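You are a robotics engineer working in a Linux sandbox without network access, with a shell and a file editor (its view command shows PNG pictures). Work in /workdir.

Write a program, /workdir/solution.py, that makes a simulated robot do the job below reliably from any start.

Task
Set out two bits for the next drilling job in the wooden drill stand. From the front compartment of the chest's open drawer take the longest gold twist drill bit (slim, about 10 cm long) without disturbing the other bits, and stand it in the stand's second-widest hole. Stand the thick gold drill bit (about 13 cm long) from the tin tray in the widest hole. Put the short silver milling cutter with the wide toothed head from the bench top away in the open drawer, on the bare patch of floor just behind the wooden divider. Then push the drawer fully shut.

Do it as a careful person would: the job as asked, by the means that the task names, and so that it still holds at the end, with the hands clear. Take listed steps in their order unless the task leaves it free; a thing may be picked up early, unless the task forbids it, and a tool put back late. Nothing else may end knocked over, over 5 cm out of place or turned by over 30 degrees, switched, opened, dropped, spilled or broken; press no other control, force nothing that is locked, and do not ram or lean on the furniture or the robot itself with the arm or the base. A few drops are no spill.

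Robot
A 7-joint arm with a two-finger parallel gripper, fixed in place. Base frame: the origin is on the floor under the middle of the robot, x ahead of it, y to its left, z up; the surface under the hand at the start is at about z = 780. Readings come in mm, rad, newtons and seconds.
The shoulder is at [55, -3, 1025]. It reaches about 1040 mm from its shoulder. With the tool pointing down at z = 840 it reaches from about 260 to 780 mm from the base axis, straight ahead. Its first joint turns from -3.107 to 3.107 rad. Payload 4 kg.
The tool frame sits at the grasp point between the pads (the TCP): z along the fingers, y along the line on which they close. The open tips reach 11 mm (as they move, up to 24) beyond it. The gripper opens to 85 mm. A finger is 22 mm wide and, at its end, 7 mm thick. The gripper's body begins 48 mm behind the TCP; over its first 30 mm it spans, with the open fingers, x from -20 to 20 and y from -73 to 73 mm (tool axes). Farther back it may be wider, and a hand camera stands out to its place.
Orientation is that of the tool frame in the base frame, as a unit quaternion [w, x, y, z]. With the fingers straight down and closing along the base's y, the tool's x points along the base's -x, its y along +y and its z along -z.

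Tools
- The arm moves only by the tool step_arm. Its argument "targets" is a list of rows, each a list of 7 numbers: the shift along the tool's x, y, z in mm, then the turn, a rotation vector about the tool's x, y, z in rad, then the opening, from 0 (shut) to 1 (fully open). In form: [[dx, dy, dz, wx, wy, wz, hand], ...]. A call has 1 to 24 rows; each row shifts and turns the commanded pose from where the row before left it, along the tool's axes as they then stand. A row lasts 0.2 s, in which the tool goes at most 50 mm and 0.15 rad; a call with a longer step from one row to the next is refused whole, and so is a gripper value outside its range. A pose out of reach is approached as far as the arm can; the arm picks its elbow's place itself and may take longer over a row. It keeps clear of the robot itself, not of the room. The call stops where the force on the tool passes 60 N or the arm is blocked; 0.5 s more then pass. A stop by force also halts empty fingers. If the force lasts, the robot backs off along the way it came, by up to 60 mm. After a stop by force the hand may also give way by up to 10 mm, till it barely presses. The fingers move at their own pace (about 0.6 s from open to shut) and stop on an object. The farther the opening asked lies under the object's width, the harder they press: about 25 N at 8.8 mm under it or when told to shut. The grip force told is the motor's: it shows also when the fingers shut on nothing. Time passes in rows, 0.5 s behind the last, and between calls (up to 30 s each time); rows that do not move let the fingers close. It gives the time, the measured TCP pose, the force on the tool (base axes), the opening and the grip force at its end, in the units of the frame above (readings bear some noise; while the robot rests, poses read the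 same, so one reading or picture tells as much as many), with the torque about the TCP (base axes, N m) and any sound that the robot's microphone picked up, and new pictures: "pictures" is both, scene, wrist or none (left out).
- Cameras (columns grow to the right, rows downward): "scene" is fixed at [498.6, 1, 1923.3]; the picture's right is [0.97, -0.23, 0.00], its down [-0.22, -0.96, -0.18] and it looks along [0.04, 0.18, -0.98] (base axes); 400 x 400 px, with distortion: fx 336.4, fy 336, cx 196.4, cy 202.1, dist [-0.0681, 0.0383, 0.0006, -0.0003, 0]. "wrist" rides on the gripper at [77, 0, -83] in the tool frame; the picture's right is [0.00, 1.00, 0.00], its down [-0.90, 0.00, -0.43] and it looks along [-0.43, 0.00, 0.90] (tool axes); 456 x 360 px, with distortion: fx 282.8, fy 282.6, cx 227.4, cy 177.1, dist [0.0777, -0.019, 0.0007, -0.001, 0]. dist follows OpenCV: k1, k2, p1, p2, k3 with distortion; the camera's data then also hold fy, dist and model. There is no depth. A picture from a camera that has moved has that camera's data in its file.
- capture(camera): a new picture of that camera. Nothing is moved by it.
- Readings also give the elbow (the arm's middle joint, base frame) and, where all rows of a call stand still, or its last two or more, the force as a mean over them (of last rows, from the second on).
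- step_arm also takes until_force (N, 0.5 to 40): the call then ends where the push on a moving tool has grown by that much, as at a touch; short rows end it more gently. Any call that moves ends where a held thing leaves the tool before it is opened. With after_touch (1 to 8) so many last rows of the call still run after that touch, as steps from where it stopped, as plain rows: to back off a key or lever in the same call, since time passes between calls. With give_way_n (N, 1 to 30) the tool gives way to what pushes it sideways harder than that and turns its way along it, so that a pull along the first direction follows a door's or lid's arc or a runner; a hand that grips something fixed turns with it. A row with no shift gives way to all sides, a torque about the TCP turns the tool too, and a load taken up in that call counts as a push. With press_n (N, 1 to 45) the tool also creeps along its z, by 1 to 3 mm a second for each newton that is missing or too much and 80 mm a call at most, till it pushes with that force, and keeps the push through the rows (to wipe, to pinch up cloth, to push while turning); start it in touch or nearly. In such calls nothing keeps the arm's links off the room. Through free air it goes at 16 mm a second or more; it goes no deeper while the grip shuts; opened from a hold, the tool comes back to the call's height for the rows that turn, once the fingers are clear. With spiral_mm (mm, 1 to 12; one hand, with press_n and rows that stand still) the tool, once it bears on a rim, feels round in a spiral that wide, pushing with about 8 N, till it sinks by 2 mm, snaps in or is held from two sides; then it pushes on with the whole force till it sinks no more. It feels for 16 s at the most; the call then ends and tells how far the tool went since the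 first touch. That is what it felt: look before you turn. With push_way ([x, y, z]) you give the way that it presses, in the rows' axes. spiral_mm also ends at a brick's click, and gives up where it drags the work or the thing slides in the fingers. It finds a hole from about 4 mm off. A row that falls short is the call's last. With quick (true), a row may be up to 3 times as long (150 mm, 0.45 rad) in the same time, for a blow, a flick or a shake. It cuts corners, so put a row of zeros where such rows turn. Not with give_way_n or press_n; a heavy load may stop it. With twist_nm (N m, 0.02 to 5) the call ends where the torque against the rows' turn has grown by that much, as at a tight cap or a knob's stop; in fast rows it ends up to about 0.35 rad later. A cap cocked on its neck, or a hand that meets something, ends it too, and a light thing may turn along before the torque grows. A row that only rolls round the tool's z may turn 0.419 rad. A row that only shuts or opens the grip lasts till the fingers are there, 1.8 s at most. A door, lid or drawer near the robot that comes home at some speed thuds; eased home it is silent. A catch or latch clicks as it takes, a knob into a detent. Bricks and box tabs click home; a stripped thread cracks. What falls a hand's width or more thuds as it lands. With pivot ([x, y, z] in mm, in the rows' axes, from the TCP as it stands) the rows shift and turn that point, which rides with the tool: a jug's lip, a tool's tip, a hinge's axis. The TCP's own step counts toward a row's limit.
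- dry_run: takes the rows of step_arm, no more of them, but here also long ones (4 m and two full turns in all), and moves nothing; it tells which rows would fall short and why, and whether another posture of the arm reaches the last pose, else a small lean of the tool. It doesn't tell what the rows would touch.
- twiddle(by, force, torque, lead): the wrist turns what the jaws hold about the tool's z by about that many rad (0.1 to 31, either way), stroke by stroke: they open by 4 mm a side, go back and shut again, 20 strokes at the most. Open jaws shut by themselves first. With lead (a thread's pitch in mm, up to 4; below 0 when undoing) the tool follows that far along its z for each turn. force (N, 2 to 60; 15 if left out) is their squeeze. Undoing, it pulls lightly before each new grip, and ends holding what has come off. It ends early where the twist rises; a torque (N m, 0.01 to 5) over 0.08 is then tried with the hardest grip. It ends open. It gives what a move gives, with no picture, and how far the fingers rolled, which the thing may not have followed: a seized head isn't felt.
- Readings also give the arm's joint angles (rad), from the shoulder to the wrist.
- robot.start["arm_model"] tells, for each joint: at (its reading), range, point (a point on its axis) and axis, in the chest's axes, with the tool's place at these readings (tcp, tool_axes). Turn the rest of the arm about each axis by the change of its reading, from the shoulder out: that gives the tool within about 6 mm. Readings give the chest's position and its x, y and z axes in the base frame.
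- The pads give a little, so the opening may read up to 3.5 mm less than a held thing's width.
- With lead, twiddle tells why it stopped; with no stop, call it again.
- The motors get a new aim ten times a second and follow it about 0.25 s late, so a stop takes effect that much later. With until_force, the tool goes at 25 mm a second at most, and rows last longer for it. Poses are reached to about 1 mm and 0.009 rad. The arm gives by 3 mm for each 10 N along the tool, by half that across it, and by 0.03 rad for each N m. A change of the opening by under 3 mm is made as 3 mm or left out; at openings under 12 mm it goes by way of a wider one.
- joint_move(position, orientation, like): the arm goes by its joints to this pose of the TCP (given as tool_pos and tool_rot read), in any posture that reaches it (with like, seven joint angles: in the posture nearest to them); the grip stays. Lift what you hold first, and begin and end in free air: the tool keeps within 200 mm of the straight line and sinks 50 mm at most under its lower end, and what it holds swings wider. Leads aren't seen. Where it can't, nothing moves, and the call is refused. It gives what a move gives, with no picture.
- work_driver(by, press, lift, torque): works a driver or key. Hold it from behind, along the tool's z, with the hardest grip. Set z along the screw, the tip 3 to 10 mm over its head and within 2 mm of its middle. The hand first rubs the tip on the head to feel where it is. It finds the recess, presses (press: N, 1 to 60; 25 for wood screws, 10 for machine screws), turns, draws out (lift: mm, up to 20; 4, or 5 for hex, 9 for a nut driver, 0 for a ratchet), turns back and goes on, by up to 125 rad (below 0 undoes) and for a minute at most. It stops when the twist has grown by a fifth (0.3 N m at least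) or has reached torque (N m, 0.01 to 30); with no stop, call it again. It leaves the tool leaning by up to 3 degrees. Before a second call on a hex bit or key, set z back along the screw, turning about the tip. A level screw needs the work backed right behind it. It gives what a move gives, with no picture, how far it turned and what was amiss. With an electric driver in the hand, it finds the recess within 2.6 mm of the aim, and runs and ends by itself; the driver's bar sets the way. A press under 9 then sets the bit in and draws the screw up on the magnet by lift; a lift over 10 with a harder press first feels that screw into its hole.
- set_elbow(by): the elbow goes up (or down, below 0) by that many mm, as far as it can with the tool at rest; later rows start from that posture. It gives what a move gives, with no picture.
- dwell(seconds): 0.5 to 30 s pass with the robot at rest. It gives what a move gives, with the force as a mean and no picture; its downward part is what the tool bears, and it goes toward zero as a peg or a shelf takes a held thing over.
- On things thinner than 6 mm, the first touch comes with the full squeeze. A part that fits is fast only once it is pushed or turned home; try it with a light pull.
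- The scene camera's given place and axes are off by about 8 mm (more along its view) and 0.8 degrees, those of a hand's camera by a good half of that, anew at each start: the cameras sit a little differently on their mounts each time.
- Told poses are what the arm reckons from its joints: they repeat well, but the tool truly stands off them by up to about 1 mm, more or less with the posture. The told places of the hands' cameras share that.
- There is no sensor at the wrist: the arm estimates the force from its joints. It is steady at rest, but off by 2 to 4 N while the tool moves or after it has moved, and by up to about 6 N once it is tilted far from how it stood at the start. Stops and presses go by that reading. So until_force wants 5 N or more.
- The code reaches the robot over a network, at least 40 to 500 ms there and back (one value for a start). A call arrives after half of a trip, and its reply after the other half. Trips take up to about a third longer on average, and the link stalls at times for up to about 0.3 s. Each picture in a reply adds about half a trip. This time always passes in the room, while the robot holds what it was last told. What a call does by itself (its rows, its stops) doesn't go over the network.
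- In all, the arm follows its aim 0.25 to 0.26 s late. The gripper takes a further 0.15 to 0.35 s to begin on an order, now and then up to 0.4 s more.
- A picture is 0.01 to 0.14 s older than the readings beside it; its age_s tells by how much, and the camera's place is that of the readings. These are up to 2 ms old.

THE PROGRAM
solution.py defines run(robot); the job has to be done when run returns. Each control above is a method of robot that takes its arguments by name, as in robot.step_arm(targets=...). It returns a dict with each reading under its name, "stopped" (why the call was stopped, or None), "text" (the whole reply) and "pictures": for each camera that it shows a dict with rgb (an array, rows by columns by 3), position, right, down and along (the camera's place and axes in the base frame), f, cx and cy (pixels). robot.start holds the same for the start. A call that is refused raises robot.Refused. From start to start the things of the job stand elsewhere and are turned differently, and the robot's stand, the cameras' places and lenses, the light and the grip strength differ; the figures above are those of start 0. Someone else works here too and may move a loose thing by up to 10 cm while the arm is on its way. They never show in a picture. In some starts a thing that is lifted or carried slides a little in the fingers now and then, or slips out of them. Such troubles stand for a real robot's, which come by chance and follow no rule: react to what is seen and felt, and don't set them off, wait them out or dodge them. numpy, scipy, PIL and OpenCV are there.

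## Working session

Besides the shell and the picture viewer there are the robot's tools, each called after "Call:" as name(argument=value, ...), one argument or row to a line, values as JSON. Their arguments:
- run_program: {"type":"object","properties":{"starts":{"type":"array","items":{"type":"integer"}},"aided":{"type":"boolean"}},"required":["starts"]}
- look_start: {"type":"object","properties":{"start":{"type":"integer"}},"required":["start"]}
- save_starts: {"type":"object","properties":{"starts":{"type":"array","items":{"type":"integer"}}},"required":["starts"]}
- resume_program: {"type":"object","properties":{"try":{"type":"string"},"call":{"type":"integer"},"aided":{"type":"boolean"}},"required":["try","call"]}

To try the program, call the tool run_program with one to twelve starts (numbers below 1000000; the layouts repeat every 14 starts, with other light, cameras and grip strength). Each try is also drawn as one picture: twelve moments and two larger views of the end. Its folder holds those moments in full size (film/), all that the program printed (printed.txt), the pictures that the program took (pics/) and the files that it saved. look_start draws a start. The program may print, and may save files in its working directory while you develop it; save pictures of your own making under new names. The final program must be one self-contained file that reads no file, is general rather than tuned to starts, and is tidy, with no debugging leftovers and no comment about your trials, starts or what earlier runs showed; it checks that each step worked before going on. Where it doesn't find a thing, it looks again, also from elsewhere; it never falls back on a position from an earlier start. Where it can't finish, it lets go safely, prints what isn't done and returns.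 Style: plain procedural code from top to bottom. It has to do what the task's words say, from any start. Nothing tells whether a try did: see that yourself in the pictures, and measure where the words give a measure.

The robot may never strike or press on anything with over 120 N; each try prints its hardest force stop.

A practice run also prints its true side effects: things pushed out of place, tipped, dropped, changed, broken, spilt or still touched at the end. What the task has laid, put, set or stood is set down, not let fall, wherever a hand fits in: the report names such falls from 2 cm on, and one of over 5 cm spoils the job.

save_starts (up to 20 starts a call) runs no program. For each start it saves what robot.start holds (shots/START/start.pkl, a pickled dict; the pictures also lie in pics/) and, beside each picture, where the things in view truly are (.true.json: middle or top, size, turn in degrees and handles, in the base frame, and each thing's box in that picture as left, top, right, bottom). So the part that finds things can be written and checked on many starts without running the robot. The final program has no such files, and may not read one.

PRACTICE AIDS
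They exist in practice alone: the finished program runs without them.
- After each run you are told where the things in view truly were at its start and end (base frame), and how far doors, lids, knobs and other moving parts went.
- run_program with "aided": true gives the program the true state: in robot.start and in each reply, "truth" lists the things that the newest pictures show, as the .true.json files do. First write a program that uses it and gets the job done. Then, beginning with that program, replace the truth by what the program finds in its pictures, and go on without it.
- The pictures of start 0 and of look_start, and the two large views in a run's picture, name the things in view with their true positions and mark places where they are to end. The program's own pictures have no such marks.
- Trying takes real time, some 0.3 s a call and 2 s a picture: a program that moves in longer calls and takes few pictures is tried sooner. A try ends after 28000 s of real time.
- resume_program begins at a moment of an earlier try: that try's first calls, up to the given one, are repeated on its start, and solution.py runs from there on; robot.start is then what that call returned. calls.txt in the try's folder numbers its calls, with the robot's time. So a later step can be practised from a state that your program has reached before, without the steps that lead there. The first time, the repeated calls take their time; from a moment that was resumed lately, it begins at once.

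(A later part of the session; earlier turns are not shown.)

```bash
cd /workdir/dev; cat p2_see.py p3_find.py
```

```text
# ---------------------------------------------------------------- pictures

def look():
    """A picture from the hand camera at rest, as logarithms of its colours, with the hand's pose."""
    return view_of(note(W.robot.step_arm(targets=still_rows(3), pictures="wrist"))["pictures"]["wrist"])


def view_of(picture):
    colours = np.log(picture["rgb"].astype(np.float32) + 12)
    return Record(colours=colours, origin=W.position, axes=W.rot, opening=W.opening, held=W.held)


def camera_of(view):
    """Place and axes of the camera, with the correction for how it sits on its mount."""
    axes = CAMERA_AXES @ Rotation.from_rotvec(np.radians(W.mount[3:])).as_matrix()
    return to_base(view, CAMERA_PLACE + W.mount[:3]), view.axes @ axes


def project(view, points):
    """Pixels (column, row) of points; those far outside the field of view land off the picture."""
    place, axes = camera_of(view)
    local = (points - place) @ axes
    depth = np.maximum(local[..., 2], 0.7 * np.hypot(local[..., 0], local[..., 1]) + 1e-6)
    x, y = local[..., 0] / depth, local[..., 1] / depth
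    k1, k2, p1, p2, k3 = W.lens["dist"]
    r = x * x + y * y
    gain = 1 + r * (k1 + r * (k2 + r * k3))
    return np.stack([W.lens["cx"] + W.lens["f"] * (x * gain + 2 * p1 * x * y + p2 * (r + 2 * x * x)),
                     W.lens["cy"] + W.lens["fy"] * (y * gain + 2 * p2 * x * y + p1 * (r + 2 * y * y))], -1)


def rays(view, pixels):
    """Directions, in the base frame, in which the pixels look."""
    matrix = np.array([[W.lens["f"], 0, W.lens["cx"]], [0, W.lens["fy"], W.lens["cy"]], [0, 0, 1]])
    flat = cv2.undistortPoints(np.array(pixels, float).reshape(-1, 1, 2), matrix, np.array(W.lens["dist"]))[:, 0]
    return unit(np.c_[flat, np.ones(len(flat))] @ camera_of(view)[1].T)


def sample(image, pixels):
    flat = pixels.reshape(-1, 2)[:, ::-1].T
    layers = [map_coordinates(layer, flat, order=1, mode="nearest") for layer in np.atleast_3d(image).transpose(2, 0, 1)]
    return np.stack(layers, -1).reshape(pixels.shape[:-1] + image.shape[2:])


def free_of_hand(view, pixels):
    """Whether the pixels lie in the picture and show neither the hand nor what it holds."""
    half, reach, parts = view.opening / 2, tip_reach(view.opening), []
    for s in (-1, 1):
        finger = ((half - 1, reach + 1), (half + 8, reach + 1), (half + 15, reach - 8), (half + 15, -15), (half - 1, -15))
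        link = ((half + 2, reach - 36), (half + 20, reach - 36), (20, -70), (72, -70))
        parts += [[(x, s * y, z) for x in (-wide, wide) for y, z in outline] for wide, outline in ((12, finger), (17, link))]
    if view.held is not None:
        ends = view.held.butt + np.outer((0, view.held.kind.length + 10), view.held.along)
        parts.append([end + (0, s * (view.held.kind.girth + 1), 0) for end in ends for s in (-1, 1)])
    mask = np.ones(view.colours.shape[:2], np.uint8)
    for part in parts:
        cv2.fillConvexPoly(mask, cv2.convexHull(project(view, to_base(view, part)).astype(np.int32)), 0)
    mask[:2] = mask[-2:] = mask[:, :2] = mask[:, -2:] = 0
    return sample(mask, pixels) > 0


def edge_marks(view, points, outward, reach, polarity=0):
    """Seek the edges that lie at the points, within so many pixels across them.

    outward holds, per point, the edge's tangent and a direction across it. With polarity 1 the
    picture has to get brighter that way; with 0 any change of colour counts.
    Gives the pixels of the edges, their normals and their strengths.
    """
    pixels = project(view, points)
    tangent = unit(project(view, points + 0.1 * outward[:, 0]) - pixels)
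    normal = tangent[:, ::-1] * [1, -1]
    normal *= np.sign(((project(view, points + 0.1 * outward[:, 1]) - pixels) * normal).sum(1))[:, None]
    offsets = np.arange(-reach, reach + 0.01, 0.125)
    line = pixels[:, None] + offsets[:, None] * normal[:, None]
    smooth = np.exp(gaussian_filter(view.colours, (0.7, 0.7, 0)))
    beyond, before = sample(smooth, line + 0.8 * normal[:, None]), sample(smooth, line - 0.8 * normal[:, None])
    change = (beyond - before) / (beyond + before).mean(1, keepdims=True)
    strength = polarity * change.mean(-1) if polarity else np.linalg.norm(change, axis=-1) / np.sqrt(3)
    best = gaussian_filter(strength, (0, 2), mode="nearest").argmax(1)
    inside = (best > 0) & (best < len(offsets) - 1)
    return pixels + offsets[best, None] * normal, normal, strength[np.arange(len(best)), best] * inside


def fit_edges(model, values, reaches, spread):
    """Adjust the values so that the model's edges lie on those in the pictures.

    model(values) lists (view, points, outward, polarity); spread tells how far each value may stray.
    Gives the values and the share of the edge points that agree.
    """
    first = values = np.array(values, float)
    for reach in reaches:
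        marks = [edge_marks(*edge[:3], reach, edge[3]) for edge in model(values)]
        weight = np.minimum(np.concatenate([strength for _, _, strength in marks]).clip(0) / 0.05, 1)

        def misfit(trial):
            across = [((project(view, points) - found) * normal).sum(1)
                      for (view, points, _, _), (found, normal, _) in zip(model(trial), marks)]
            return np.r_[np.concatenate(across) * weight / (0.12 * reach), (trial - first) / spread]

        result = least_squares(misfit, values, loss="soft_l1", max_nfev=30)
        values = result.x
    return values, np.mean((weight > 0.4) & (np.abs(result.fun[:len(weight)]) * 0.12 * reach < 0.8))


def circle(centre, radius, across, along, angles):
    """Edge points of a circle in the plane of two directions, with their tangents and outward directions."""
    c, s = np.cos(np.radians(angles))[:, None], np.sin(np.radians(angles))[:, None]
    outward = c * across + s * along
    return centre + radius * outward, np.stack([c * along - s * across, outward], 1)


def line(start, end, across, count):
    """Edge points of a straight line, with their tangents and a direction across it."""
    start, end = np.array(start, float), np.array(end, float)
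    return np.linspace(start, end, count), np.tile([unit(end - start), across], (count, 1, 1))


def placed(frame, edges):
    """Edges given in a frame, as one edge in the base frame."""
    points, outward = (np.concatenate(part) for part in zip(*edges))
    return to_base(frame, points), outward @ frame.axes.T


def in_sight(view, points):
    """Whether the points show in the picture, hidden neither by the hand nor by the chest."""
    seen = free_of_hand(view, project(view, points))
    bottom = [] if W.drawer is None else [(W.drawer, (0, -130, -PANEL_HEIGHT), (600, 130, FLOOR - 2))]
    for frame, low, high in chest_boxes(hollow=True) + bottom:
        eye = to_local(frame, camera_of(view)[0])
        way = to_local(frame, points) - eye + 1e-9
        near, far = (np.array(low) - eye) / way, (np.array(high) - eye) / way
        enter, leave = np.minimum(near, far).max(-1), np.maximum(near, far).min(-1)
        seen &= (enter > leave) | (enter > 0.99) | (leave < 0)
    return seen


def top_view(view, frame, xs, ys, z):
    """The picture as it lies on a plane of the frame, a row per y, and where it is of use."""
    x, y = np.meshgrid(xs, ys)
    points = to_base(frame, np.stack([x, y, 0 * x + z], -1))
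    return sample(view.colours, project(view, points)), in_sight(view, points)


def brightness(colours):
    return colours.mean(-1)


def warmth(colours):
    return colours[..., 0] - colours[..., 2]


def goldness(colours, most=0.9):
    """High for gold, but not for orange wood, red paint or green plastic."""
    return np.minimum(warmth(colours), 4 * colours[..., 1] - 2 * colours[..., 0] - 2 * colours[..., 2]).clip(-0.2, most)


def search(view, feature, pattern, centre, span, step, headings=range(0, 360, 3), size=90):
    """Seek a pattern in the level plane through the centre, up to span from it.

    pattern(mean) rates a place by the means of the feature in boxes (x from, x to, y from, y to)
    that reach up to size from it. Gives the best place as a frame, with its score.
    """
    border, half = int(size / step) + 1, int(span / step)
    grid = np.arange(-half - border, half + border + 1) * step
    colours, usable = top_view(view, Record(origin=centre, axes=BASE.axes), grid, grid, 0.0)
    best = Record(score=-np.inf)
    if usable.sum() < 20:
        return best
    image = feature(colours)
    image = np.where(usable, image - np.median(image[usable]), 0).astype(np.float32)
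    for heading in headings:
        rotation = cv2.getRotationMatrix2D((half + border,) * 2, float(heading), 1.0)
        sums = cv2.integral(cv2.warpAffine(image, rotation, image.shape), sdepth=cv2.CV_32F)

        def mean(*box):
            left, right, low, high = (border + int(np.floor(side / step + 1.0)) for side in box)
            corner = lambda row, column: sums[row:row + 2 * half + 1, column:column + 2 * half + 1]
            total = corner(high, right) - corner(low, right) - corner(high, left) + corner(low, left)
            return total / max((right - left) * (high - low), 1)

        _, score, _, place = cv2.minMaxLoc(pattern(mean))
        if score > best.score:
            axes = turn(UP, heading)
            best = Record(score=score, origin=centre + axes[:, :2] @ (np.array(place) - half) * step, axes=axes)
    return best


def weakest(*cues):
    """Rates by the weakest of the cues, and a little by the others."""
    return 0.7 * np.minimum.reduce(cues) + 0.3 * sum(cues) / len(cues)

# ---------------------------------------------------------------- finding things

def finger_edges(opening):
    """The outline of the open fingertips as the camera sees it, in the tool frame."""
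    edges = []
    for s in (-1, 1):
        y = s * opening / 2
        edges += [line((-11, y, -20), (-11, y, 4), (-1, 0, 0), 14), line((-5, y, 11), (5, y, 11), (0, 0, 1), 8),
                  line((9.95, y + 1.5 * s, 9.1), (9.95, y + 5 * s, 9.1), (0.82, 0, 0.58), 5)]
    return placed(BASE, edges)


def find_camera(views):
    """Find where the camera sits from the open fingers. Gives a view that shows just them."""
    fingers = Record(colours=np.mean([view.colours for view in views], 0), origin=BASE.origin, axes=BASE.axes)
    points, outward = finger_edges(views[0].opening)
    W.mount = np.zeros(6)
    shifts = np.mgrid[-9:9.1:0.75, -9:9.1:0.75, -9:9.1:0.75].reshape(3, -1).T
    grey = fingers.colours.mean(-1)
    beyond, before = (sample(grey, project(fingers, points + side * outward[:, 1] - shifts[:, None])) for side in (0.9, -0.9))
    W.mount[:3] = shifts[np.clip(beyond - before, -0.2, 0.5).mean(1).argmax()]

    def model(mount):
        W.mount = mount
        return [(fingers, points, outward, 1)]

    W.mount, _ = fit_edges(model, W.mount, (3, 2), np.array([5, 5, 5, 0.1, 0.1, 0.1]))
    return fingers


def stand_pattern(mean):
    """A pale block with its widest holes at the front end."""
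    top = [mean(x, x + 46, y, y + 13) for x in (-70, -23, 24) for y in (-21, 8)]
    wood = np.minimum.reduce(top)
    around = [mean(-70, 70, 29, 50), mean(-70, 70, -50, -29), mean(79, 89, -22, 22), mean(-89, -79, -22, 22)]
    holes = [mean(x - r, x + r, -r, r) for x, r in ((60, 3.5), (30, 3), (0, 2.5))]
    return weakest(wood, 2 * wood - around[0] - around[1], 2 * wood - around[2] - around[3], wood - sum(holes) / 3) \
        + 0.1 * (wood - holes[0]) - 0.1 * sum(around) / 4


def bit_pattern(mean, kind):
    """Gold flutes of the bit's length and width, and a shank that is not gold."""
    r, first, last = kind.radius, kind.collar - kind.length / 2, kind.length / 2
    beside = lambda a, b: (mean(a, b, r + 1, r + 4) + mean(a, b, -r - 4, -r - 1)) / 2
    marks = np.linspace(first, last - 5, 5)
    ridges = [mean(a, b, -r, r) - beside(a, b) for a, b in zip(marks, marks[1:])]
    flanks = [mean(first, last - 5, *band) - beside(first, last - 5) for band in ((0.55 * r, r), (-r, -0.55 * r))]
    step = mean(first, first + 10, -r, r) - mean(first - 12, first, -r, r)
    return weakest(*ridges, 1.4 * flanks[0], 1.4 * flanks[1], step) + 0.2 * step


def cutter_pattern(mean):
    """A shiny shank, a thin neck and a wide head."""
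    shank = [2 * mean(a, b, -5, 5) - mean(a, b, 7, 12) - mean(a, b, -12, -7) for a, b in ((-33, -11), (-11, 11))]
    ears = [mean(25, 33, *side) - (mean(14, 22, *side) + mean(36, 42, *side)) / 2 for side in ((4, 10), (-10, -4))]
    ends = [mean(-33, -25, -5, 5) - mean(-43, -35, -5, 5), 2 * mean(25, 33, -9, 9) - mean(25, 33, 12, 18) - mean(25, 33, -18, -12)]
    return weakest(shank[0] / 2, shank[1] / 2, *ears, ends[0], ends[1] / 2)


def drawer_pattern(mean):
    """The bright upper edges of the front panel and of the side walls."""
    cues = []
    for s in (-1, 1):
        half, rim, outside = sorted((0, 115 * s)), sorted((121 * s, 129 * s)), sorted((132 * s, 140 * s))
        top = mean(1, 21, *half)
        cues += [top - mean(-9, -1, *half), top - mean(24, 34, *half), mean(5, 120, *rim) - mean(5, 120, *outside)]
    return weakest(*(np.minimum(cue, 0.4) for cue in cues))


def fit_frame(frame, edges, views, reaches):
    """Shift and turn a level frame till its edges lie on those in the views. Gives it, with the share that agrees."""
    def moved(values):
        return Record(origin=frame.origin + [values[0], values[1], 0], axes=turn(UP, values[2]) @ frame.axes)

    def model(values):
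        points, outward = placed(moved(values), edges)
        return [(view, points[seen], outward[seen], 0) for view, seen in shown if seen.any()]

    shown = [(view, in_sight(view, placed(frame, edges)[0] + UP)) for view in views]
    if sum(seen.sum() for _, seen in shown) < 12:
        return frame, 0.0
    values, share = fit_edges(model, np.zeros(3), reaches, np.array([8, 8, 4]))
    return moved(values), share


def drawer_edges():
    edges = [line((x, -112, z), (x, 112, z), (1, 0, 0), 20) for x, z in ((0, 0), (INNER_FRONT, RIM))]
    for y in (-PANEL_HALF_WIDTH, -INNER_HALF_WIDTH, INNER_HALF_WIDTH, PANEL_HALF_WIDTH):
        edges.append(line((30, y, RIM), (150, y, RIM), (0, 1, 0), 14))
    return edges


def stand_edges():
    """The outline of the stand's top and of its empty holes."""
    x, y = STAND_LENGTH / 2, STAND_WIDTH / 2
    edges = [line((8 - x, s * y, 0), (x - 8, s * y, 0), (0, s, 0), 12) for s in (-1, 1)]
    edges += [line((s * x, 6 - y, 0), (s * x, y - 6, 0), (s, 0, 0), 6) for s in (-1, 1)]
    for hole, radius in enumerate(HOLE_RADII):
        if hole not in W.standing:
            edges.append(circle(hole_place(hole), radius, BASE.axes[0], BASE.axes[1], np.arange(0, 360, 30)))
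    return edges


def measure_out(views):
    """How far the drawer stands out: where the lower edge of the drawer above crosses it."""
    xs, changes = np.arange(100, 300, 0.5), []
    x, y = np.meshgrid(xs, np.arange(-60, 61, 4.0))
    for view in views:
        colours = sample(view.colours, project(view, to_base(W.drawer, np.stack([x, y, 0 * x + 6], -1))))
        changes.append(np.linalg.norm(colours[:, 8:] - colours[:, :-8], axis=-1))
    edge = np.percentile(np.concatenate(changes), 25, axis=0)
    if edge.max() < 0.3:
        raise Failed("the front of the chest is not to be seen")
    return xs[4 + edge.argmax()]


def fit_bit(bit, views, free_height):
    """Lay the outline of a bit's gold part on the pictures. Gives its frame, its radius and the share that agrees."""
    kind = bit.kind
    stations = np.linspace(kind.collar + 3, kind.length - 9, 24) - kind.length / 2
    golden = [Record(**{**vars(view), "colours": -goldness(view.colours)[..., None]}) for view in views]

    def moved(values):
        axes = bit.axes @ turn(UP, values[3]) @ turn([0, 1, 0], values[4])
        return Record(kind=kind, origin=to_base(bit, values[:3]), axes=axes)

    def outlines(values):
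        frame, edges = moved(values), []
        along = frame.axes[:, 0]
        for view in golden:
            side = unit(np.cross(along, camera_of(view)[0] - frame.origin))
            ends = frame.origin + stations[[0, -1], None] * along
            parts = [line(*(ends + s * values[5] * side), s * side, len(stations)) for s in (-1, 1)]
            collar = frame.origin + (kind.collar - kind.length / 2) * along + 0.9 * kind.radius * np.cross(side, along)
            parts.append(line(collar - 0.4 * kind.radius * side, collar + 0.4 * kind.radius * side, -along, 5))
            edges.append((view, *placed(BASE, parts), 1))
        return edges

    def model(values):
        return [(view, points[seen], outward[seen], 1) for (view, points, outward, _), seen in zip(outlines(values), shown) if seen.any()]

    first = [0, 0, 0, 0, 0, kind.radius]
    shown = [in_sight(view, points) for view, points, _, _ in outlines(first)]
    if sum(seen.sum() for seen in shown) < 16:
        return bit, kind.radius, 0.0
    spread = np.array([4, 4, 8, 5, 8, 1]) if free_height else np.array([4, 4, 0.01, 5, 0.01, 1])
    values, share = fit_edges(model, first, (6, 4, 3), spread)
    return moved(values), values[5], share


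def shank_contrast(view, kind, frame):
    """How plainly a shank shows behind the gold part of a bit in this frame."""
    collar = kind.collar - kind.length / 2
    colours, _ = top_view(view, frame, np.arange(collar - 21, collar - 3), np.arange(-kind.radius - 3, kind.radius + 3.1, 0.5), 0.0)
    across = np.median(brightness(colours), axis=1)
    return np.abs(np.diff(gaussian_filter(across, 1))).sum()


def recognise(kind, view, centre, span, step=1.0):
    """The frame of the thing of this kind in the level plane through the centre, or None."""
    feature, pattern = (brightness, cutter_pattern) if kind is CUTTER else (goldness, lambda mean: bit_pattern(mean, kind))
    found = search(view, feature, pattern, centre, span, step)
    DEBUG('recognise', kind.name, round(found.score, 2), getattr(found, 'origin', None))
    if found.score < kind.least_score:
        return None
    if kind is not CUTTER:  # the gold part looks alike from both ends, so the shank decides
        headings = heading_of(found.axes[:, 0]) + np.array([177, 180, 183])
        other = search(view, feature, pattern, to_base(found, (kind.collar - 2, 0, 0)), 10, step, headings)
        DEBUG('   shank', [(round(f.score, 2), round(float(shank_contrast(view, kind, f)), 2)) for f in (found, other)])
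        found = max(found, other, key=lambda frame: frame.score + 0.15 * shank_contrast(view, kind, frame))
    found.kind = kind
    return found


def find_patch(view):
    """The middle of the bare floor just behind the divider, in the drawer's frame."""
    xs, ys = np.arange(90, 215, 1.0), np.arange(-112, 113, 1.0)
    colours, _ = top_view(view, W.drawer, xs, ys, FLOOR + 19)
    wood = warmth(colours)
    divider = xs[4 + np.percentile(2 * wood[:, 4:-4] - wood[:, :-8] - wood[:, 8:], 30, axis=0).argmax()]
    colours, usable = top_view(view, W.drawer, divider + np.arange(14, 58), ys, FLOOR + 3)
    grey = brightness(colours)
    texture = np.abs(gaussian_filter(grey, 1) - gaussian_filter(grey, 4))
    bare = np.percentile(np.where(usable, texture, 1), 80, axis=1) < 0.04
    room = cv2.distanceTransform(np.pad(bare, 1)[:, None].astype(np.uint8), cv2.DIST_L1, 3)[1:-1, 0]
    DEBUG('patch', divider, ys[room.argmax()], room.max())
    if room.max() < 30:
        raise Failed("there is no bare patch behind the divider")
    return np.array([divider + 36, ys[room.argmax()], FLOOR])


def hold_of(kind, tilt, slide=0.0, deeper=0.0):
    """How a thing lies in the hand, with its tip tilted so many degrees towards the wrist."""
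    along = turn([0, 1, 0], tilt)[:, 0]
    crossing = np.array([0, 0, tip_reach(2 * kind.radius) - kind.depth - deeper])
    return Record(kind=kind, tilt=tilt, slide=slide, along=along, butt=crossing - (kind.grip_at - slide) * along)


def gold_rows(view):
    """The rows of the picture in which the gold part of the held bit begins and ends."""
    kind, rows = W.held.kind, np.arange(5, 350)
    axis = W.held.butt + np.linspace(kind.length + 30, -20, 30)[:, None] * W.held.along
    middle, flank = (project(view, to_base(view, axis + (0, y, 0))) for y in (0, kind.radius))
    centre, half = np.interp(rows, middle[:, 1], middle[:, 0]), np.interp(rows, middle[:, 1], flank[:, 0] - middle[:, 0])
    gold = gaussian_filter(goldness(view.colours, 1.3), 0.8)

    def band(first, last):
        columns = centre[:, None] + half[:, None] * np.linspace(first, last, 9)
        return sample(gold, np.stack(np.broadcast_arrays(columns, rows[:, None]), -1))

    background = np.maximum(np.maximum(band(1.4, 2).mean(1), band(-2, -1.4).mean(1)) + 0.15, np.median(gold) + 0.33)
    total = np.cumsum(np.clip(np.percentile(band(-0.7, 0.7), 70, axis=1) - background, -0.25, 0.25))
    gain = total - np.minimum.accumulate(total)
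    if gain.max() < 8:
        raise Failed("the bit in the hand is not to be made out")
    return rows[gain.argmax()] + 0.5, rows[total[:gain.argmax()].argmin()] + 0.5


def mark_rows(held):
    """The rows in which the camera sees the collar (where the gold begins), the tip and the butt of a held bit."""
    kind, facing = held.kind, np.cross(held.along, [0, -1, 0])
    marks = ((kind.collar, kind.radius), (kind.point, 0.0), (0.0, kind.radius - BUTT_ROUNDING))
    return project(BASE, np.array([held.butt + up * held.along + out * facing for up, out in marks]))[:, 1]


def fit_hold(rows, drop=None):
    """How the bit lies in the hand, from the rows of its marks, and how badly these agree.

    The row of its butt and how far that hangs below the TCP, where they are known, make it exact.
    """
    def misfit(values):
        held = hold_of(W.held.kind, *values)
        turned = (held.tilt - W.held.tilt) / 2
        errors = [*((mark_rows(held)[:len(rows)] - rows) / [1.5, 2.0, 0.3][:len(rows)]), turned / np.hypot(1, turned / 1.5), values[2] / 1.5]
        return errors if drop is None else errors + [(-(W.rot @ held.butt)[2] - drop) / 0.3]

    result = least_squares(misfit, [W.held.tilt, W.held.slide, 0.0])
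    DEBUG('hold', np.array(rows), result.x, result.fun)
    return hold_of(W.held.kind, *result.x), np.linalg.norm(result.fun)


def butt_row(view, expected):
    """The row, near the expected one, in which the butt of the held bit ends against the pale stand."""
    rows = expected + np.arange(-18, 18.1, 0.25)
    columns = project(BASE, W.held.butt)[0] + np.arange(-2, 2.1)
    grey = sample(np.exp(view.colours).mean(-1), np.stack(np.broadcast_arrays(columns, rows[:, None]), -1)).mean(1)
    rise = gaussian_filter(grey, 4, order=1) / grey.mean()
    DEBUG('butt', rows[rise.argmax()] - expected, rise.max() * 100)
    if rise.max() < 0.006:
        raise Failed("the butt of the bit is not to be made out")
    return rows[rise.argmax()] + 0.2


def measure_hole(view, hole, centre):
    """Where the hole that is expected at the centre truly lies."""
    r = HOLE_RADII[hole]

    def model(values):
        points, outward = circle(np.r_[values[:2], centre[2]], values[2], BASE.axes[0], BASE.axes[1], np.arange(0, 360, 15))
        return [(view, points, outward, 1)]

    values, share = fit_edges(model, [*centre[:2], r], (5, 3, 1.5), np.array([4, 4, 0.5]))
    DEBUG('hole', values[:2] - centre[:2], round(values[2], 2), round(share, 2))
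    if share < 0.6 or abs(values[2] - r) > 0.45:
        raise Failed("the hole is not where it was expected")
    return np.r_[values[:2], centre[2]]


def stands(view, kind, hole):
    """Whether the picture shows the gold of the bit upright over the hole."""
    heights = np.linspace(max(kind.collar - HOLE_DEPTH, 0) + 8, kind.length - HOLE_DEPTH - 6, 20)
    points = hole + heights[:, None, None] * UP + np.arange(-3, 3.1)[:, None] * view.axes[:, 1]
    gold = goldness(view.colours)
    seen = in_sight(view, points[:, 3])
    golden = sample(gold, project(view, points)).max(1) > np.median(gold) + 0.4
    DEBUG('stands', seen.sum(), golden[seen].mean())
    return seen.sum() >= 5 and golden[seen].mean() > 0.75
```

```bash
cd /workdir/dev; cat p4_job.py
```

```text
# ---------------------------------------------------------------- looking round

def go_to(poses):
    """Go to the best of these poses in free air; the earlier ones are preferred."""
    plans = [Record(poses=[pose], cost=0.3 * i) for i, pose in enumerate(poses)]
    travel(choose(plans, W.opening, W.held).joints)


def aimed(point, distance, rot, aside=0.0):
    """The pose in which the camera has the point at this distance, above the fingers in its picture."""
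    return point - rot @ (CAMERA_PLACE + distance * turn([0, 1, 0], -13)[:, 2] + [0, aside, 0]), rot


def bench_view(y):
    """A picture of the bench from high above."""
    go_to([(np.array([380.0, y, 1330.0]), attitude(0, 35))])
    return look()


def drawer_view(x, y, z, lean):
    go_to([(to_base(W.drawer, (x - back, y, z + back)), W.drawer.axes @ attitude(0, lean)) for back in (0, 20, 40)])
    return look()


def survey():
    """Look over the bench; find how the camera sits, and the drawer. Gives the pictures."""
    first = postures(np.array([380.0, 150.0, 1330.0]), attitude(0, 35))[0]
    if not (jump(first) or jump((W.joints + first) / 2) and jump(first)):
        travel(first)
    views = [bench_view(y) for y in (-80, 150, 380)]
    find_camera(views)
    for more in (265, 35, 495, -195, None):
        found = max((search(view, brightness, drawer_pattern, np.array([520, view.origin[1], PANEL_TOP]), 200, 1.5, range(-16, 17), 145)
                     for view in views), key=lambda frame: frame.score)
        drawer, share = fit_frame(found, drawer_edges(), views, (4, 2))
        DEBUG('drawer', round(found.score, 2), drawer.origin, round(share, 2), W.mount)
        if found.score > 0.15 and share > 0.5:
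            break
        if more is None:
            raise Failed("the open drawer is not to be found")
        views.append(bench_view(more))
    W.drawer = Record(origin=drawer.origin, axes=drawer.axes, out=160.0)
    inside = [drawer_view(25, 70, 130, 45), drawer_view(35, -50, 105, 42)]
    drawer, _ = fit_frame(drawer, drawer_edges(), inside, (6, 3, 2))
    W.drawer = Record(origin=drawer.origin, axes=drawer.axes, out=160.0)
    W.drawer.out = measure_out(inside)
    DEBUG('drawer', W.drawer.origin, heading_of(W.drawer.axes[:, 0]), W.drawer.out)
    return views, inside


def spot_stand(view, centre, span, step):
    """Seek the stand in a picture and note where it is. Tells whether it was found."""
    found = search(view, brightness, stand_pattern, np.r_[centre[:2], BENCH + STAND_HEIGHT], span, step)
    if found.score < 0.25:
        return False
    stand, share = fit_frame(found, stand_edges(), [view], (4, 2, 1.5))
    DEBUG('stand', round(found.score, 2), stand.origin, round(heading_of(stand.axes[:, 0]), 1), round(share, 2))
    if share > 0.7:
        W.stand = stand
    return share > 0.7


def seek_stand(views):
    """Find the stand in the pictures at hand, or else in new ones."""
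    fresh = (bench_view(y) for y in (380, 490, 265, 150, -80, -300))
    if not any(spot_stand(view, np.array([450, view.origin[1]]), 350, 2.5) for view in itertools.chain(views, fresh)):
        raise Failed("the drill stand is not to be found")


def low_view(y):
    """A picture of a part of the bench before the chest."""
    point = np.array([W.drawer.origin[0] - 70, y, BENCH])
    go_to([aimed(point, distance, attitude(0, lean)) for distance in (340, 380) for lean in (22, 30, 15)])
    return look()


def sightings(kind, bench_views, drawer_views):
    """Yield places where the thing seems to lie: from the pictures at hand, then from new ones."""
    def on_bench(view):
        step = 2.0 if view.origin[2] > BENCH + 400 else 1.25
        return recognise(kind, view, np.array([430, view.origin[1], BENCH + kind.radius + 2]), 160 * step, step)

    def in_drawer(view):
        return recognise(kind, view, to_base(W.drawer, (110, 0, FLOOR + 10)), 140)

    y = W.drawer.origin[1]
    if kind is SLIM:
        yield from filter(None, map(in_drawer, drawer_views))
    elif kind is THICK:
        yield from filter(None, map(on_bench, bench_views))
    for _ in range(2):
        if kind is SLIM:
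            yield from filter(None, [in_drawer(drawer_view(65, 0, 60, 28))])
        for shift in (-60, 180, -300, 400):
            yield from filter(None, [on_bench(low_view(y + shift))])
        for shift in (-300, 0, 300):
            yield from filter(None, [on_bench(bench_view(y + shift))])


# ---------------------------------------------------------------- taking and laying down

def in_drawer(point):
    return point[2] > W.drawer.origin[2] + FLOOR - 20


def approach(thing, style):
    """Poses from free air down to the one in which the fingers hold the thing where it lies.

    The style tells how the hand stands, and how it shifts and leans back on its way up.
    """
    point = to_base(thing, (thing.kind.grip_at - thing.kind.length / 2, 0, 0))
    heading, poses = heading_of(thing.axes[:, 0]) + style.about, []
    for height in (165, 110, 65, 25, 0):
        share = max(height - 25, 0) / 140
        rot = attitude(heading, style.lean + share * style.unlean, style.side)
        poses.append((point + height * UP + share * style.shift - (tip_reach(2 * thing.kind.radius) - thing.kind.depth) * rot[:, 2], rot))
    return poses


def approaches(thing, stances):
    """Plans to reach the thing in the stances (about, lean, side, cost)."""
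    if not in_drawer(thing.origin):
        ways = itertools.product((0, -40, -80), (0,), (0,))
    elif to_local(W.drawer, thing.origin)[0] > W.drawer.out - 100:
        ways = itertools.product((-40, -70, -100), (0, -30, 30), (0, 10, 20))
    else:
        ways = itertools.product((0, -25, 25), (0, -30, 30), (0, 10, 20))
    ways = [(W.drawer.axes @ (x, y, 0), unlean) for x, y, unlean in ways]
    styles = [Record(about=about, lean=lean, side=side, shift=shift, unlean=unlean, cost=cost + 0.01 * np.abs(shift).sum() + 0.03 * unlean)
              for about, lean, side, cost in stances for shift, unlean in ways]
    return [Record(poses=approach(thing, style), cost=style.cost, style=style) for style in styles]


def hold_in(thing, style):
    """How the thing will lie in the hand when it is taken in this style."""
    held = hold_of(thing.kind, np.degrees(np.arcsin(thing.axes[2, 0])) * (-1 if style.about else 1) - style.lean)
    if style.about:
        held.butt, held.along = held.butt + 2 * thing.kind.grip_at * held.along, -held.along
    return held


def plan_taking(thing):
    if thing.kind is CUTTER:
        stances = [(about, lean, side, 0.3 * abs(lean) + 0.3 * abs(side))
                   for about in (0, 180) for lean in (0, -6, -12, -20) for side in (0, -6, 6, -12, 12)]
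    else:  # the camera goes to the tip, and the hand leans that way, so that it later sees past the butt
        stances = [(0, lean, side, 0.3 * abs(lean + 10) + 0.5 * abs(side)) for lean in (-10, -5, -16) for side in (0, -10, 10)]
    plans = approaches(thing, stances)
    return choose(plans, thing.kind.jaws, hold_in(thing, plans[0].style))


def side_views(pose, reach):
    """Pictures from both sides of the pose, as far from it as there is room."""
    views = []
    for s in (-1, 1):
        for distance in np.arange(reach, -1, -10):
            aside = (pose[0] + s * distance * pose[1][:, 1], pose[1])
            if hand_clearance(*between([pose, aside]), W.opening, None, True) > 12 and follow(W.joints, [aside]) is not None:
                glide(*aside)
                views.append(look())
                break
    glide(*pose)
    return views


def lower(position, rot, force=6.0, speed=20.0):
    """Go gently to the pose. Tells whether a touch ended the move."""
    return move(position, rot, speed, until_force=force)


def holding(kind):
    return W.hand == 0 and 2 * kind.radius - 3.5 < W.opening < 2 * kind.radius + 1.5


def take(thing):
    """Look closely at the thing, grip it and lift it out into free air."""
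    kind = thing.kind
    set_opening(kind.jaws)
    for _ in range(3):
        plan = plan_taking(thing)
        DEBUG('plan', vars(plan.style), round(plan.room), plan.joints)
        travel(plan.joints)
        seen = recognise(kind, look(), thing.origin, 120)
        if seen is None:
            raise Failed(f"the {kind.name} is not where it seemed to be")
        settled = np.linalg.norm(seen.origin - thing.origin) < 10 and seen.axes[:, 0] @ thing.axes[:, 0] > 0.985
        thing = seen
        if settled:
            break
    else:
        raise Failed(f"the {kind.name} keeps moving")
    W.way_out = approach(thing, plan.style)
    if kind is not CUTTER:
        for i,reach in ((0,80),(1,60),(2,30)):
            glide(*W.way_out[i]); views=side_views(W.way_out[i], reach)
            fitted, radius, share = fit_bit(thing, views, True)
            DEBUG('fit', i, fitted.origin, heading_of(fitted.axes[:, 0]).round(1), np.degrees(fitted.axes[2, 0]).round(1), radius.round(2), round(share, 2))
        thing = TRUE(thing)
    W.way_out = approach(thing, plan.style)
    glide_through(W.way_out[2:4], 100); look()
    position, rot = W.way_out[-1]
    glide(position + 12 * UP, rot, 60)
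    if lower(position - (0 if in_drawer(position) else 6) * UP, rot):
        DEBUG('touched', W.position - position)
        glide(W.position + 0.7 * UP, rot)
    set_opening(0)
    DEBUG('grip', W.position - position, W.opening)
    if not holding(kind):
        raise Failed(f"the fingers missed the {kind.name}")
    W.held, W.source = hold_in(thing, plan.style), thing
    leave()
    if not holding(kind):
        raise Failed(f"the {kind.name} slipped out")


def leave():
    """Go back up the way that led down."""
    higher = [pose for pose in W.way_out[::-1] if pose[0][2] > W.position[2] + 8]
    if higher:
        glide(*higher[0], 50)
        glide_through(higher, 120)
    W.way_out = []


def plan_laying(places):
    about, plans = 180 if W.held.along[0] < 0 else 0, []
    for place in places:
        plans += approaches(place, [(about, -W.held.tilt, side, 0.15 * abs(side) + place.cost) for side in (0, -13, 13, -17, 17, -21, 21)])
    return choose(plans, 2 * W.held.kind.radius + 7, W.held)


def lay(places):
    """Set the held thing down in one of these frames, let go and leave."""
    kind, plan = W.held.kind, plan_laying(places)
    DEBUG('lay', vars(plan.style), round(plan.room), plan.joints, heading_of(plan.poses[-1][1][:, 0]))
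    travel(plan.joints)
    W.way_out = plan.poses
    look()
    glide_through(plan.poses[1:4], 100)
    position, rot = plan.poses[-1]
    if not lower(position - 8 * UP, rot) or not holding(kind):
        raise Failed(f"the {kind.name} did not come down as expected")
    DEBUG('laid', W.position - position)
    look()
    set_opening(2 * kind.radius + 7)
    look()
    W.held = None
    leave()


# ---------------------------------------------------------------- standing a bit in its hole

def upright(heading, butt, lean=0.0):
    """The pose that holds the bit upright with its butt at that point, or leans it so many degrees to the left."""
    rot = turn(level(heading), -lean) @ attitude(heading, 90 - W.held.tilt)
    return butt - rot @ W.held.butt, rot


def butt_now():
    return W.position + W.rot @ W.held.butt


def rest_spot(heading):
    """From the hole to a plain spot of the stand's top beside it, on the side of the hand."""
    across = W.stand.axes[:, 1]
    return -14 * across * (1 if across @ level(heading) > 0 else -1)


def plan_standing():
    """From where the hand comes to the hole, and to which side it leans the bit to set it in."""
    hole, plans = to_base(W.stand, hole_place(W.held.kind.hole)), []
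    for heading, lean in itertools.product(range(-120, 160, 5), (-ENTRY_LEAN, ENTRY_LEAN)):
        ahead, spot = level(heading), hole + rest_spot(heading)
        before = (hole + 110 * UP, hole + 20 * UP + 14 * ahead, 2 * hole - spot + 20 * UP - 10 * ahead, spot, hole + 15 * UP)
        after = (hole, hole - HOLE_DEPTH * UP, hole - 20 * UP - 45 * ahead, hole + 40 * UP - 55 * ahead)
        poses = [upright(heading, butt) for butt in before] + [upright(heading, hole, lean)] + [upright(heading, butt) for butt in after]
        plans.append(Record(poses=poses, cost=0.2 * max(abs(heading) - 30, 0), heading=heading, lean=lean))
    return choose(plans, 2 * W.held.kind.radius + 3)


def view_stand():
    """Look at the stand from near where the hand is to work, and at the bit in the hand."""
    heading = plan_standing().heading
    go_to([aimed(W.stand.origin, 320, attitude(heading + veer, lean), aside)
           for lean in (50, 40, 30) for veer in (0, -20, 20) for aside in (-100, 100)])
    view = look()
    W.held, _ = fit_hold(gold_rows(view))
    return spot_stand(view, W.stand.origin, 130, 1.5)


def hover(heading, point, row):
    """A picture with the upright bit a little above the stand, in which a point of its top shows in that row."""
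    poses = [upright(heading, point + 20 * UP + ahead * level(heading)) for ahead in range(-30, 36)]
    glide(*min(poses, key=lambda pose: abs(project(Record(origin=pose[0], axes=pose[1]), point)[1] - row)), 100)
    return look()


def sight_hole(heading, hole):
    """Find the hole, which is expected at this place, past the butt of the bit."""
    return measure_hole(hover(heading, hole, max(339, mark_rows(W.held)[2] + 14)), W.held.kind.hole, hole)


def feel_hold(heading, hole):
    """Find exactly where the butt of the bit is: see it against the stand's top, then set it on that."""
    collar, tip, butt = mark_rows(W.held)
    spot = hole + rest_spot(heading)
    view = hover(heading, 2 * hole - spot, butt + 2)
    seen_collar, seen_tip = gold_rows(view)
    seen_butt = butt_row(view, butt + seen_collar - collar)
    glide(*upright(heading, spot + 15 * UP))
    if not lower(*upright(heading, spot - 12 * UP), speed=10):
        raise Failed("the bit did not meet the stand")
    # Wood behind the tip can pass for gold, so the tip's earlier row gets its chance too.
    fits = [fit_hold([seen_collar, row, seen_butt], W.position[2] - hole[2]) for row in (seen_tip, tip)]
    held, misfit = min(fits, key=lambda fit: fit[1])
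    glide(W.position + 10 * UP, speed=40)
    if misfit > 4:
        raise Failed("the bit has shifted in the fingers")
    W.held = held


def enter_hole(heading, lean, hole):
    """Dip the edge of the leaning bit's butt into the hole, hook the rim and straighten it. Tells whether it is in."""
    kind, way = W.held.kind, np.sign(lean) * level(heading + 90)
    start = hole - 0.46 * kind.radius * way
    for _ in range(4):  # the joints stick a little: come down again till the butt is on its line
        glide_through([upright(heading, start + height * UP, lean) for height in (10, 4)], 30)
        if np.linalg.norm((butt_now() - start)[:2]) < 0.5:
            break
    DEBUG('over', _, butt_now() - start)
    lower(W.position - 6 * UP, W.rot, 5, 10)
    start, play = butt_now(), HOLE_RADII[kind.hole] - kind.radius
    steps = ((2.7, 0.2, lean), (3.4, -1.3, lean), (3.9, -2.5, lean / 2), (4.2, -4.5, 0))
    move_through([upright(heading, start + (on + play) * way + up * UP, slant) for on, up, slant in steps], 10, until_force=10)
    DEBUG('entered', start - hole, butt_now() - hole, W.stopped)
    return butt_now()[2] < hole[2] - 2.5


def sink(heading, top):
    """Lower the bit to the bottom of its hole, rocking it where it binds. Gives how deep it is."""
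    rocked = 0.0
    for rock in (0.0, 2.5, -2.5, 5.0, -5.0, 0.0):
        pivot = butt_now() + (top - butt_now()[2]) / 2 * UP
        swing = turn(level(heading + 90), rock - rocked)
        if rock != rocked:
            move(pivot + swing @ (W.position - pivot), swing @ W.rot)
        rocked = rock
        lower(W.position - (butt_now()[2] - top + HOLE_DEPTH + 4) * UP, W.rot, 7, 15)
        DEBUG('depth', rock, top - butt_now()[2], W.force)
        if top - butt_now()[2] > HOLE_DEPTH - 3:
            break
    return top - butt_now()[2]


def stand_bit(kind):
    """Stand the held bit in its hole, let go and see that it stands."""
    if not view_stand():
        seek_stand([])
        if not view_stand():
            raise Failed("the drill stand is not to be made out")
    plan = plan_standing()
    DEBUG('standing', plan.heading, plan.lean, round(plan.room), plan.joints)
    heading, ahead = plan.heading, level(plan.heading)
    travel(plan.joints)
    W.way_out = plan.poses[:2]
    hole = sight_hole(heading, to_base(W.stand, hole_place(kind.hole)))
    feel_hold(heading, hole)
    for shift in (0.0, 1.2, -1.2):
        hole = sight_hole(heading, hole)
        if enter_hole(heading, plan.lean, hole + shift * ahead):
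            break
        glide(W.position + 12 * UP, speed=30)
    else:
        raise Failed("the bit does not find its hole")
    sink(heading, hole[2])
    look()
    hole = np.r_[butt_now()[:2], hole[2]]
    set_opening(2 * kind.radius + 5.5)
    W.held, W.standing[kind.hole] = None, kind.length - HOLE_DEPTH
    here, rot = W.position, W.rot
    glide(here - 45 * ahead + 10 * UP, rot, 60)
    view = look()
    glide_through([(here - 55 * ahead + 70 * UP, rot), (here - 55 * ahead + 110 * UP, rot)], 120)
    W.way_out = []
    if not stands(view, kind, hole):
        raise Failed("the bit does not stand in its hole")


# ---------------------------------------------------------------- the cutter and the drawer

def put_away(kind):
    """Lay the held cutter on the bare patch behind the divider."""
    patch = to_base(W.drawer, W.patch + 8 * UP)
    lay([Record(kind=kind, origin=patch, axes=W.drawer.axes @ turn(UP, heading + veer), cost=0.1 * abs(veer))
         for heading in (90, -90) for veer in (0, -25, 25)])
    drawer_view(70, 0, 70, 32)


def shut_drawer():
    """Push the drawer home with the shut fingers on its panel, above the handle."""
    set_opening(0)
    out, plans = W.drawer.out, []

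    def pushing(x, heading, first, last):
        rot = W.drawer.axes @ attitude(heading, first + (last - first) * max(x, 0) / out)
        return to_base(W.drawer, (x, 0, -24)) - tip_reach(0) * rot[:, 2], rot

    for heading in (0, -15, 15, -30, 30):
        for first, last in ((55, 62), (50, 62), (62, 62), (62, 70), (45, 62)):
            plans.append(Record(poses=[pushing(x, heading, first, last) for x in (-60, -20)], way=(heading, first, last), cost=0.1 * abs(heading)))
    plan = choose(plans, 0.0)
    DEBUG('push', plan.way, plan.room, plan.joints, follow(plan.joints, [pushing(x, *plan.way) for x in np.linspace(0, out, 6)]))
    travel(plan.joints)
    glide(*plan.poses[1], 60)
    for x in (5, 60, 120, 180, out - 15, out + 8):
        stopped = move(*pushing(x, *plan.way), 25, until_force=15)
        DEBUG('pushed', x, stopped, to_local(W.drawer, W.position + tip_reach(0) * W.rot[:, 2]), W.force, W.joints)
        look()
    glide(*pushing(out - 60, *plan.way), 60); look()
    glide(*pushing(out - 150, *plan.way)); look()


def run(robot):
    W.robot, W.arm, W.lens = robot, arm_model(robot.start), robot.start["pictures"]["wrist"]
    W.offset, W.mount, W.hand = np.zeros(3), np.zeros(6), 1.0
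    W.held = W.drawer = W.stand = None
    W.standing, W.way_out = {3: 57.0, 4: 46.0}, []
    note(robot.start)
    bench_views, drawer_views = survey()
    seek_stand(bench_views[::-1])
    W.patch = find_patch(drawer_views[-1])
    for kind, place in ((SLIM, stand_bit), (THICK, stand_bit), (CUTTER, put_away)):
        take(next(sightings(kind, bench_views, drawer_views)))
        place(kind)
    shut_drawer()
```

```bash
cd /workdir/dev; cat dbg.py off.py t3.py x1.py show.py o.sh build.sh; grep -v "STOP.*asked" ../runs/022_start0/debug.txt | sed 's/np.float64//g;s/array//g' | tail -40
```

```text
# ---- DEV
import pickle, time, sys, traceback
np.set_printoptions(precision=2, suppress=True, linewidth=200)
LOG=[]; TR={}; NOW=[0]
def DEBUG(*a): print('%5.0f'%NOW[0],*[round(float(x),2) if isinstance(x,(float,np.floating)) else x for x in a])
_note=note
def note(reply):
    NOW[0]=reply['time']
    for t in reply.get('truth') or []: TR[t['name']]=t
    r=_note(reply)
    if reply['stopped'] and 'touch' not in reply['stopped'] and 'grew' not in reply['stopped']: DEBUG('STOP',reply['stopped'])
    return r
_look=look
def look():
    r=note(W.robot.step_arm(targets=still_rows(3),pictures='wrist')); f=sys._getframe(1)
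    name='%02d_%s'%(len(LOG),f.f_code.co_name); v=view_of(r['pictures']['wrist']); v.name=name
    state={k:getattr(W,k,None) for k in('held','drawer','stand','mount')}; state['standing']=dict(W.standing)
    LOG.append((name,'wrist',{'pictures':r['pictures'],'truth':r.get('truth')},{k:v for k,v in r.items() if k!='pictures'},pickle.dumps({k:{a:b for a,b in vars(x).items() if a!='kind'}|({'kind':x.kind.name} if hasattr(x,'kind') else {}) if isinstance(x,Record) else x for k,x in state.items()})))
    return v
NAMES={'slim gold bit':'6.8 mm twist drill bit','thick gold bit':'used 10 mm twist drill bit','milling cutter':'T-slot mill'}
def TRUE(thing):
    t=TR[NAMES[thing.kind.name]]; DEBUG('true',t['centre'],t['yaw'])
    return Record(kind=thing.kind,origin=np.r_[thing.origin[:2],t['centre'][2]],axes=thing.axes@turn([0,1,0],-4 if thing.kind is SLIM else 0))
def begin(robot):
    W.robot=robot; W.offset=np.zeros(3); W.hand=1.0; W.held=None; W.drawer=None; W.stand=None; W.standing={3:57,4:46}; W.arm=arm_model(robot.start); W.mount=np.zeros(6)
    W.lens=robot.start['pictures']['wrist']
    for i in range(8): note(robot.start)
_run=run
def run(robot):
    out=sys.stdout; sys.stdout=open('debug.txt','w')
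    try: _run(robot)
    except Exception: traceback.print_exc(file=sys.stdout)
    finally:
        pickle.dump(LOG,open('log.pkl','wb')); sys.stdout.close(); sys.stdout=out
        print(''.join(open('debug.txt').readlines()[-2:])[-300:])
def loadrun(run):
    """{name: view} with .truth"""
    V={}
    for l in pickle.load(open(f'/workdir/runs/{run}/log.pkl','rb')):
        if l[1]!='wrist': continue
        pic=l[2]['pictures']['wrist']; W.lens=pic; W.offset=np.zeros(3); note({**l[3],'pictures':{'wrist':pic}})
        v=view_of(pic); v.rgb=pic['rgb']; v.truth={t['name']:t for t in l[2].get('truth') or []}; v.name=l[0]; v.joints=W.joints; V[l[0]]=v; v.state=pickle.loads(l[4]) if len(l)>4 else None
    return V
def show(ims,cols=3,sc=1,name='tmp'):
    ims=[cv2.resize(np.ascontiguousarray(i if i.ndim==3 else np.dstack([i]*3)).clip(0,255).astype(np.uint8),None,fx=sc,fy=sc,interpolation=cv2.INTER_CUBIC) for i in ims]
    h=max(i.shape[0] for i in ims); w=max(i.shape[1] for i in ims); ims=[cv2.copyMakeBorder(i,0,h-i.shape[0],0,w-i.shape[1],0) for i in ims]
    while len(ims)%cols: ims.append(ims[0]*0)
    cv2.imwrite(f'/workdir/dev/{name}.png',np.vstack([np.hstack(ims[i:i+cols]) for i in range(0,len(ims),cols)])[...,::-1])
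def overlay(v,pts,sc=2,col=(255,0,255),im=None):
    if im is None: im=cv2.resize(v.rgb,None,fx=sc,fy=sc,interpolation=cv2.INTER_CUBIC)
    for p in project(v,np.array(pts,float).reshape(-1,3)): cv2.circle(im,tuple(np.round((p+.5)*sc-.5).astype(int).tolist()),1,col,-1)
    return im
def truecor(s):
    c=pickle.load(open('/workdir/dev/cor2.pkl','rb'))[s]; return np.r_[CAMERA_AXES@c[:3],c[3:6]]
W.mount=np.zeros(6); W.held=None; W.drawer=None

KINDS={k.name:k for k in (SLIM,THICK,CUTTER)}
def restore(v):
    for k,x in v.state.items():
        if isinstance(x,dict) and k!='standing':
            x=Record(**x)
            if hasattr(x,'kind'): x.kind=KINDS[x.kind]
        setattr(W,k,x)
    v.held=W.held; W.position,W.rot,W.opening,W.joints=v.origin,v.axes,v.opening,v.joints
    return v
def limit(poses,opening,held):
    tcp,tool=between(poses); walls,floors=obstacles(True); out=[]
    for nm,balls,boxes in (('hand',hand_balls(opening),walls+floors),('tip',tip_balls(opening,held),walls)):
        for b in boxes:
            r=min((ball_clearance(tcp[i][None]+tool[i]@bl[:3],bl[3],[b]),i,tuple(bl.round().tolist())) for i in range(len(tcp)) for bl in balls)
            out.append((round(float(r[0]),1),nm,r[1],r[2],np.array(b[1]).tolist()))
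    return sorted(out)[:3]
import time
for s in range(14):
    T=layout(s); W.joints=np.array([1.428, 0.377, 0, 2.196, 1.119, 1.227, -2.541]); W.standing={3:57,4:46,1:65,0:103}; W.opening=26; W.held=None
    t=T['T-slot mill']; c=Record(kind=CUTTER,origin=np.array(t['centre']),axes=turn(UP,t['yaw']))
    try:
        t0=time.time(); p=plan_taking(c); st=p.style; print(s,c.origin[:2]-W.drawer.origin[:2],t['yaw'],(st.about,st.lean,st.side),round(p.room),p.joints.round(1),round(time.time()-t0),end=' | ')
        W.held=hold_in(c,st); W.joints=p.joints; W.opening=12; t0=time.time()
        patch=to_base(W.drawer,(195,-33,FLOOR+8))
        p=plan_laying([Record(kind=CUTTER, origin=patch, axes=W.drawer.axes @ turn(UP, heading + veer), cost=0.1 * abs(veer)) for heading in (90, -90) for veer in (0, -25, 25)])
        st=p.style; print((st.lean,st.side,st.unlean),st.shift[:2],round(heading_of(p.poses[-1][1][:,0])),round(p.room),p.joints.round(1),round(time.time()-t0))
        if s in (0,2): print(limit(p.poses,21,W.held))
    except Failed as e: print(s,e)
def _run(robot):
    begin(robot); W.hand=0.0; W.mount=np.array([-3.16,-2.07,3.36,0.02,0,-0.03]); look()
    W.held=hold_of(THICK,13.89,4.56,1.4); heading=-10; ahead=level(heading); left=level(heading+90)
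    butt=lambda: W.position+W.rot@W.held.butt
    b=W.held.butt; hole=np.array([410.,385.2,820])
    W.held=hold_of(THICK,10,4.56,1.4); W.held.butt=b
    glide(W.position+10*UP)
    def leaned(b,d,a):
        rot=turn(np.cross(UP,d),a)@upright(heading,b)[1]
        return b-rot@W.held.butt,rot
    for dn,d,al,off in (('R',-left,15,(0,0)),('R',-left,15,(1,0)),('R',-left,15,(-1,0)),('R',-left,15,(0,1)),('R',-left,15,(0,-1)),('A',ahead,15,(0,0)),('A',ahead,15,(1,0.7)),('A',ahead,15,(-1,-0.7)),('B',-ahead,13,(0,0)),('R',-left,15,(1.8,0)),('R',-left,15,(-1.8,0))):
        hole=sight_hole(heading,hole); rows=gold_rows(look()); LOG.pop()
        p=hole+(0.7+off[0])*ahead+off[1]*left-2.3*d
        for h in (9,4): glide(*leaned(p+h*UP,d,al),40)
        t=lower(*leaned(p-2*UP,d,al),5,10); look(); c=butt(); e=c-hole; res=[t,round(-e[2],1)]
        t=move_through([leaned(c+3*d+0.2*UP,d,al),leaned(c+3.7*d-1.3*UP,d,al),leaned(c+4.2*d-2.5*UP,d,al/2),leaned(c+4.5*d-4.5*UP,d,0)],10,until_force=10)
        look(); res+=[t,round(820-butt()[2],1)]
        if 820-butt()[2]>2.5:
            t=lower(W.position-32*UP,W.rot,7,15); res+=[round(820-butt()[2],1),W.force]
        look(); t=TR['used 10 mm twist drill bit']
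        DEBUG('TRIAL',dn,off,round(e@ahead,2),round(e@left,2),res,rows[0],t['tilt'],TR['drill stand']['centre'],TR['drill stand']['tilt'])
        c=butt(); c[2]=830; glide(*upright(heading,c),20); hole=np.r_[c[:2],820]
import sys; sys.path.insert(0,'/workdir/dev')
from cam import *
# show.py run scale cols names...
L=load(sys.argv[1]); sc=float(sys.argv[2]); cols=int(sys.argv[3]); names=sys.argv[4:] or list(L)
ims=[]
for n in names:
    im=cv2.resize(L[n][0]['rgb'][...,::-1],None,fx=sc,fy=sc,interpolation=cv2.INTER_CUBIC if sc>1 else cv2.INTER_AREA).copy(); cv2.putText(im,n,(4,14),0,.5,(0,255,0),1); ims.append(im)
while len(ims)%cols: ims.append(ims[0]*0)
cv2.imwrite('/workdir/dev/tmp.png',np.vstack([np.hstack(ims[i:i+cols]) for i in range(0,len(ims),cols)]))
#!/bin/bash
# offline: o.sh script.py
cd /workdir/dev; cat p[0-8]_*.py dbg.py lay.py off.py $1 > /tmp/t_$$.py; cd ..; shift; python3 /tmp/t_$$.py "$@"
#!/bin/bash
# usage: build.sh parts...   -> solution.py
cd /workdir/dev; cat "$@" > ../solution.py; python3 -m py_compile ../solution.py && wc -l ../solution.py
  157 true [584.0, -112.0, 789.0] -84.0
  162 touched [ 0.63 -0.7  -1.17]
  165 grip [ 0.83 -0.3  -0.17] 10.0
  180 hold [254.5  49.5] [10.63  1.98 -0.8 ] [ 0.35 -0.18  0.31 -0.53]
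  180 stand 0.5 [397.79 440.07 820.  ] -77.6 0.97
  180 standing 10 -15.0 8 [ 1.48  0.66  0.    2.26 -1.35 -1.33  0.21]
  196 hole [-1.03  0.53] 5.28 1.0
  198 butt 2.5 3.18
  201 hold [255.5   50.5  314.73] [ 9.49  1.54 -0.41] [ 0.68 -0.39 -0.08 -0.53 -0.27  0.1 ]
  201 hold [255.5   49.14 314.73] [ 9.28  1.63 -0.58] [ 0.45  0.02 -0.05 -0.61 -0.39 -0.1 ]
  204 hole [ 0.12 -0.11] 5.28 1.0
  207 over 1 [ 0.06 -0.15  4.4 ]
  212 entered [-0.68  2.08  0.22] [ 0.3  -1.85 -4.93] None
  214 depth 0.0 30.03 [ 1.8 -1.6  1. ]
  221 stands 20 1.0
  228 recognise milling cutter 0.29 [338.56 144.34 788.  ]
  230 plan {'about': 180, 'lean': -20, 'side': 0, 'shift': ([0., 0., 0.]), 'unlean': 0, 'cost': (6.0)} 20 [ 0.84  0.14  0.    2.04 -2.75 -1.07 -1.99]
  240 recognise milling cutter 0.29 [339.15 143.53 788.  ]
  247 touched [-0.04  0.07 -0.89]
  250 grip [-0.04 -0.53 -0.29] 12.0
Traceback (most recent call last):
  File "solution.py", line 1356, in run
    try: _run(robot)
         ~~~~^^^^^^^
  File "solution.py", line 1322, in run
    place(kind)
    ~~~~~^^^^^^
  File "solution.py", line 1282, in put_away
    lay([Record(kind=kind, origin=patch, axes=W.drawer.axes @ turn(UP, heading + veer), cost=0.1 * abs(veer))
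    ~~~^^^^^^^^^^^^^^^^^^^^^^^^^^^^^^^^^^^^^^^^^^^^^^^^^^^^^^^^^^^^^^^^^^^^^^^^^^^^^^^^^^^^^^^^^^^^^^^^^^^^^^
  File "solution.py", line 1122, in lay
    kind, plan = W.held.kind, plan_laying(places)
                              ~~~~~~~~~~~^^^^^^^^
  File "solution.py", line 1117, in plan_laying
    return choose(plans, 2 * W.held.kind.radius + 7, W.held)
  File "solution.py", line 282, in choose
    raise Failed("the arm has no room there")
<run_path>.Failed: the arm has no room there
```

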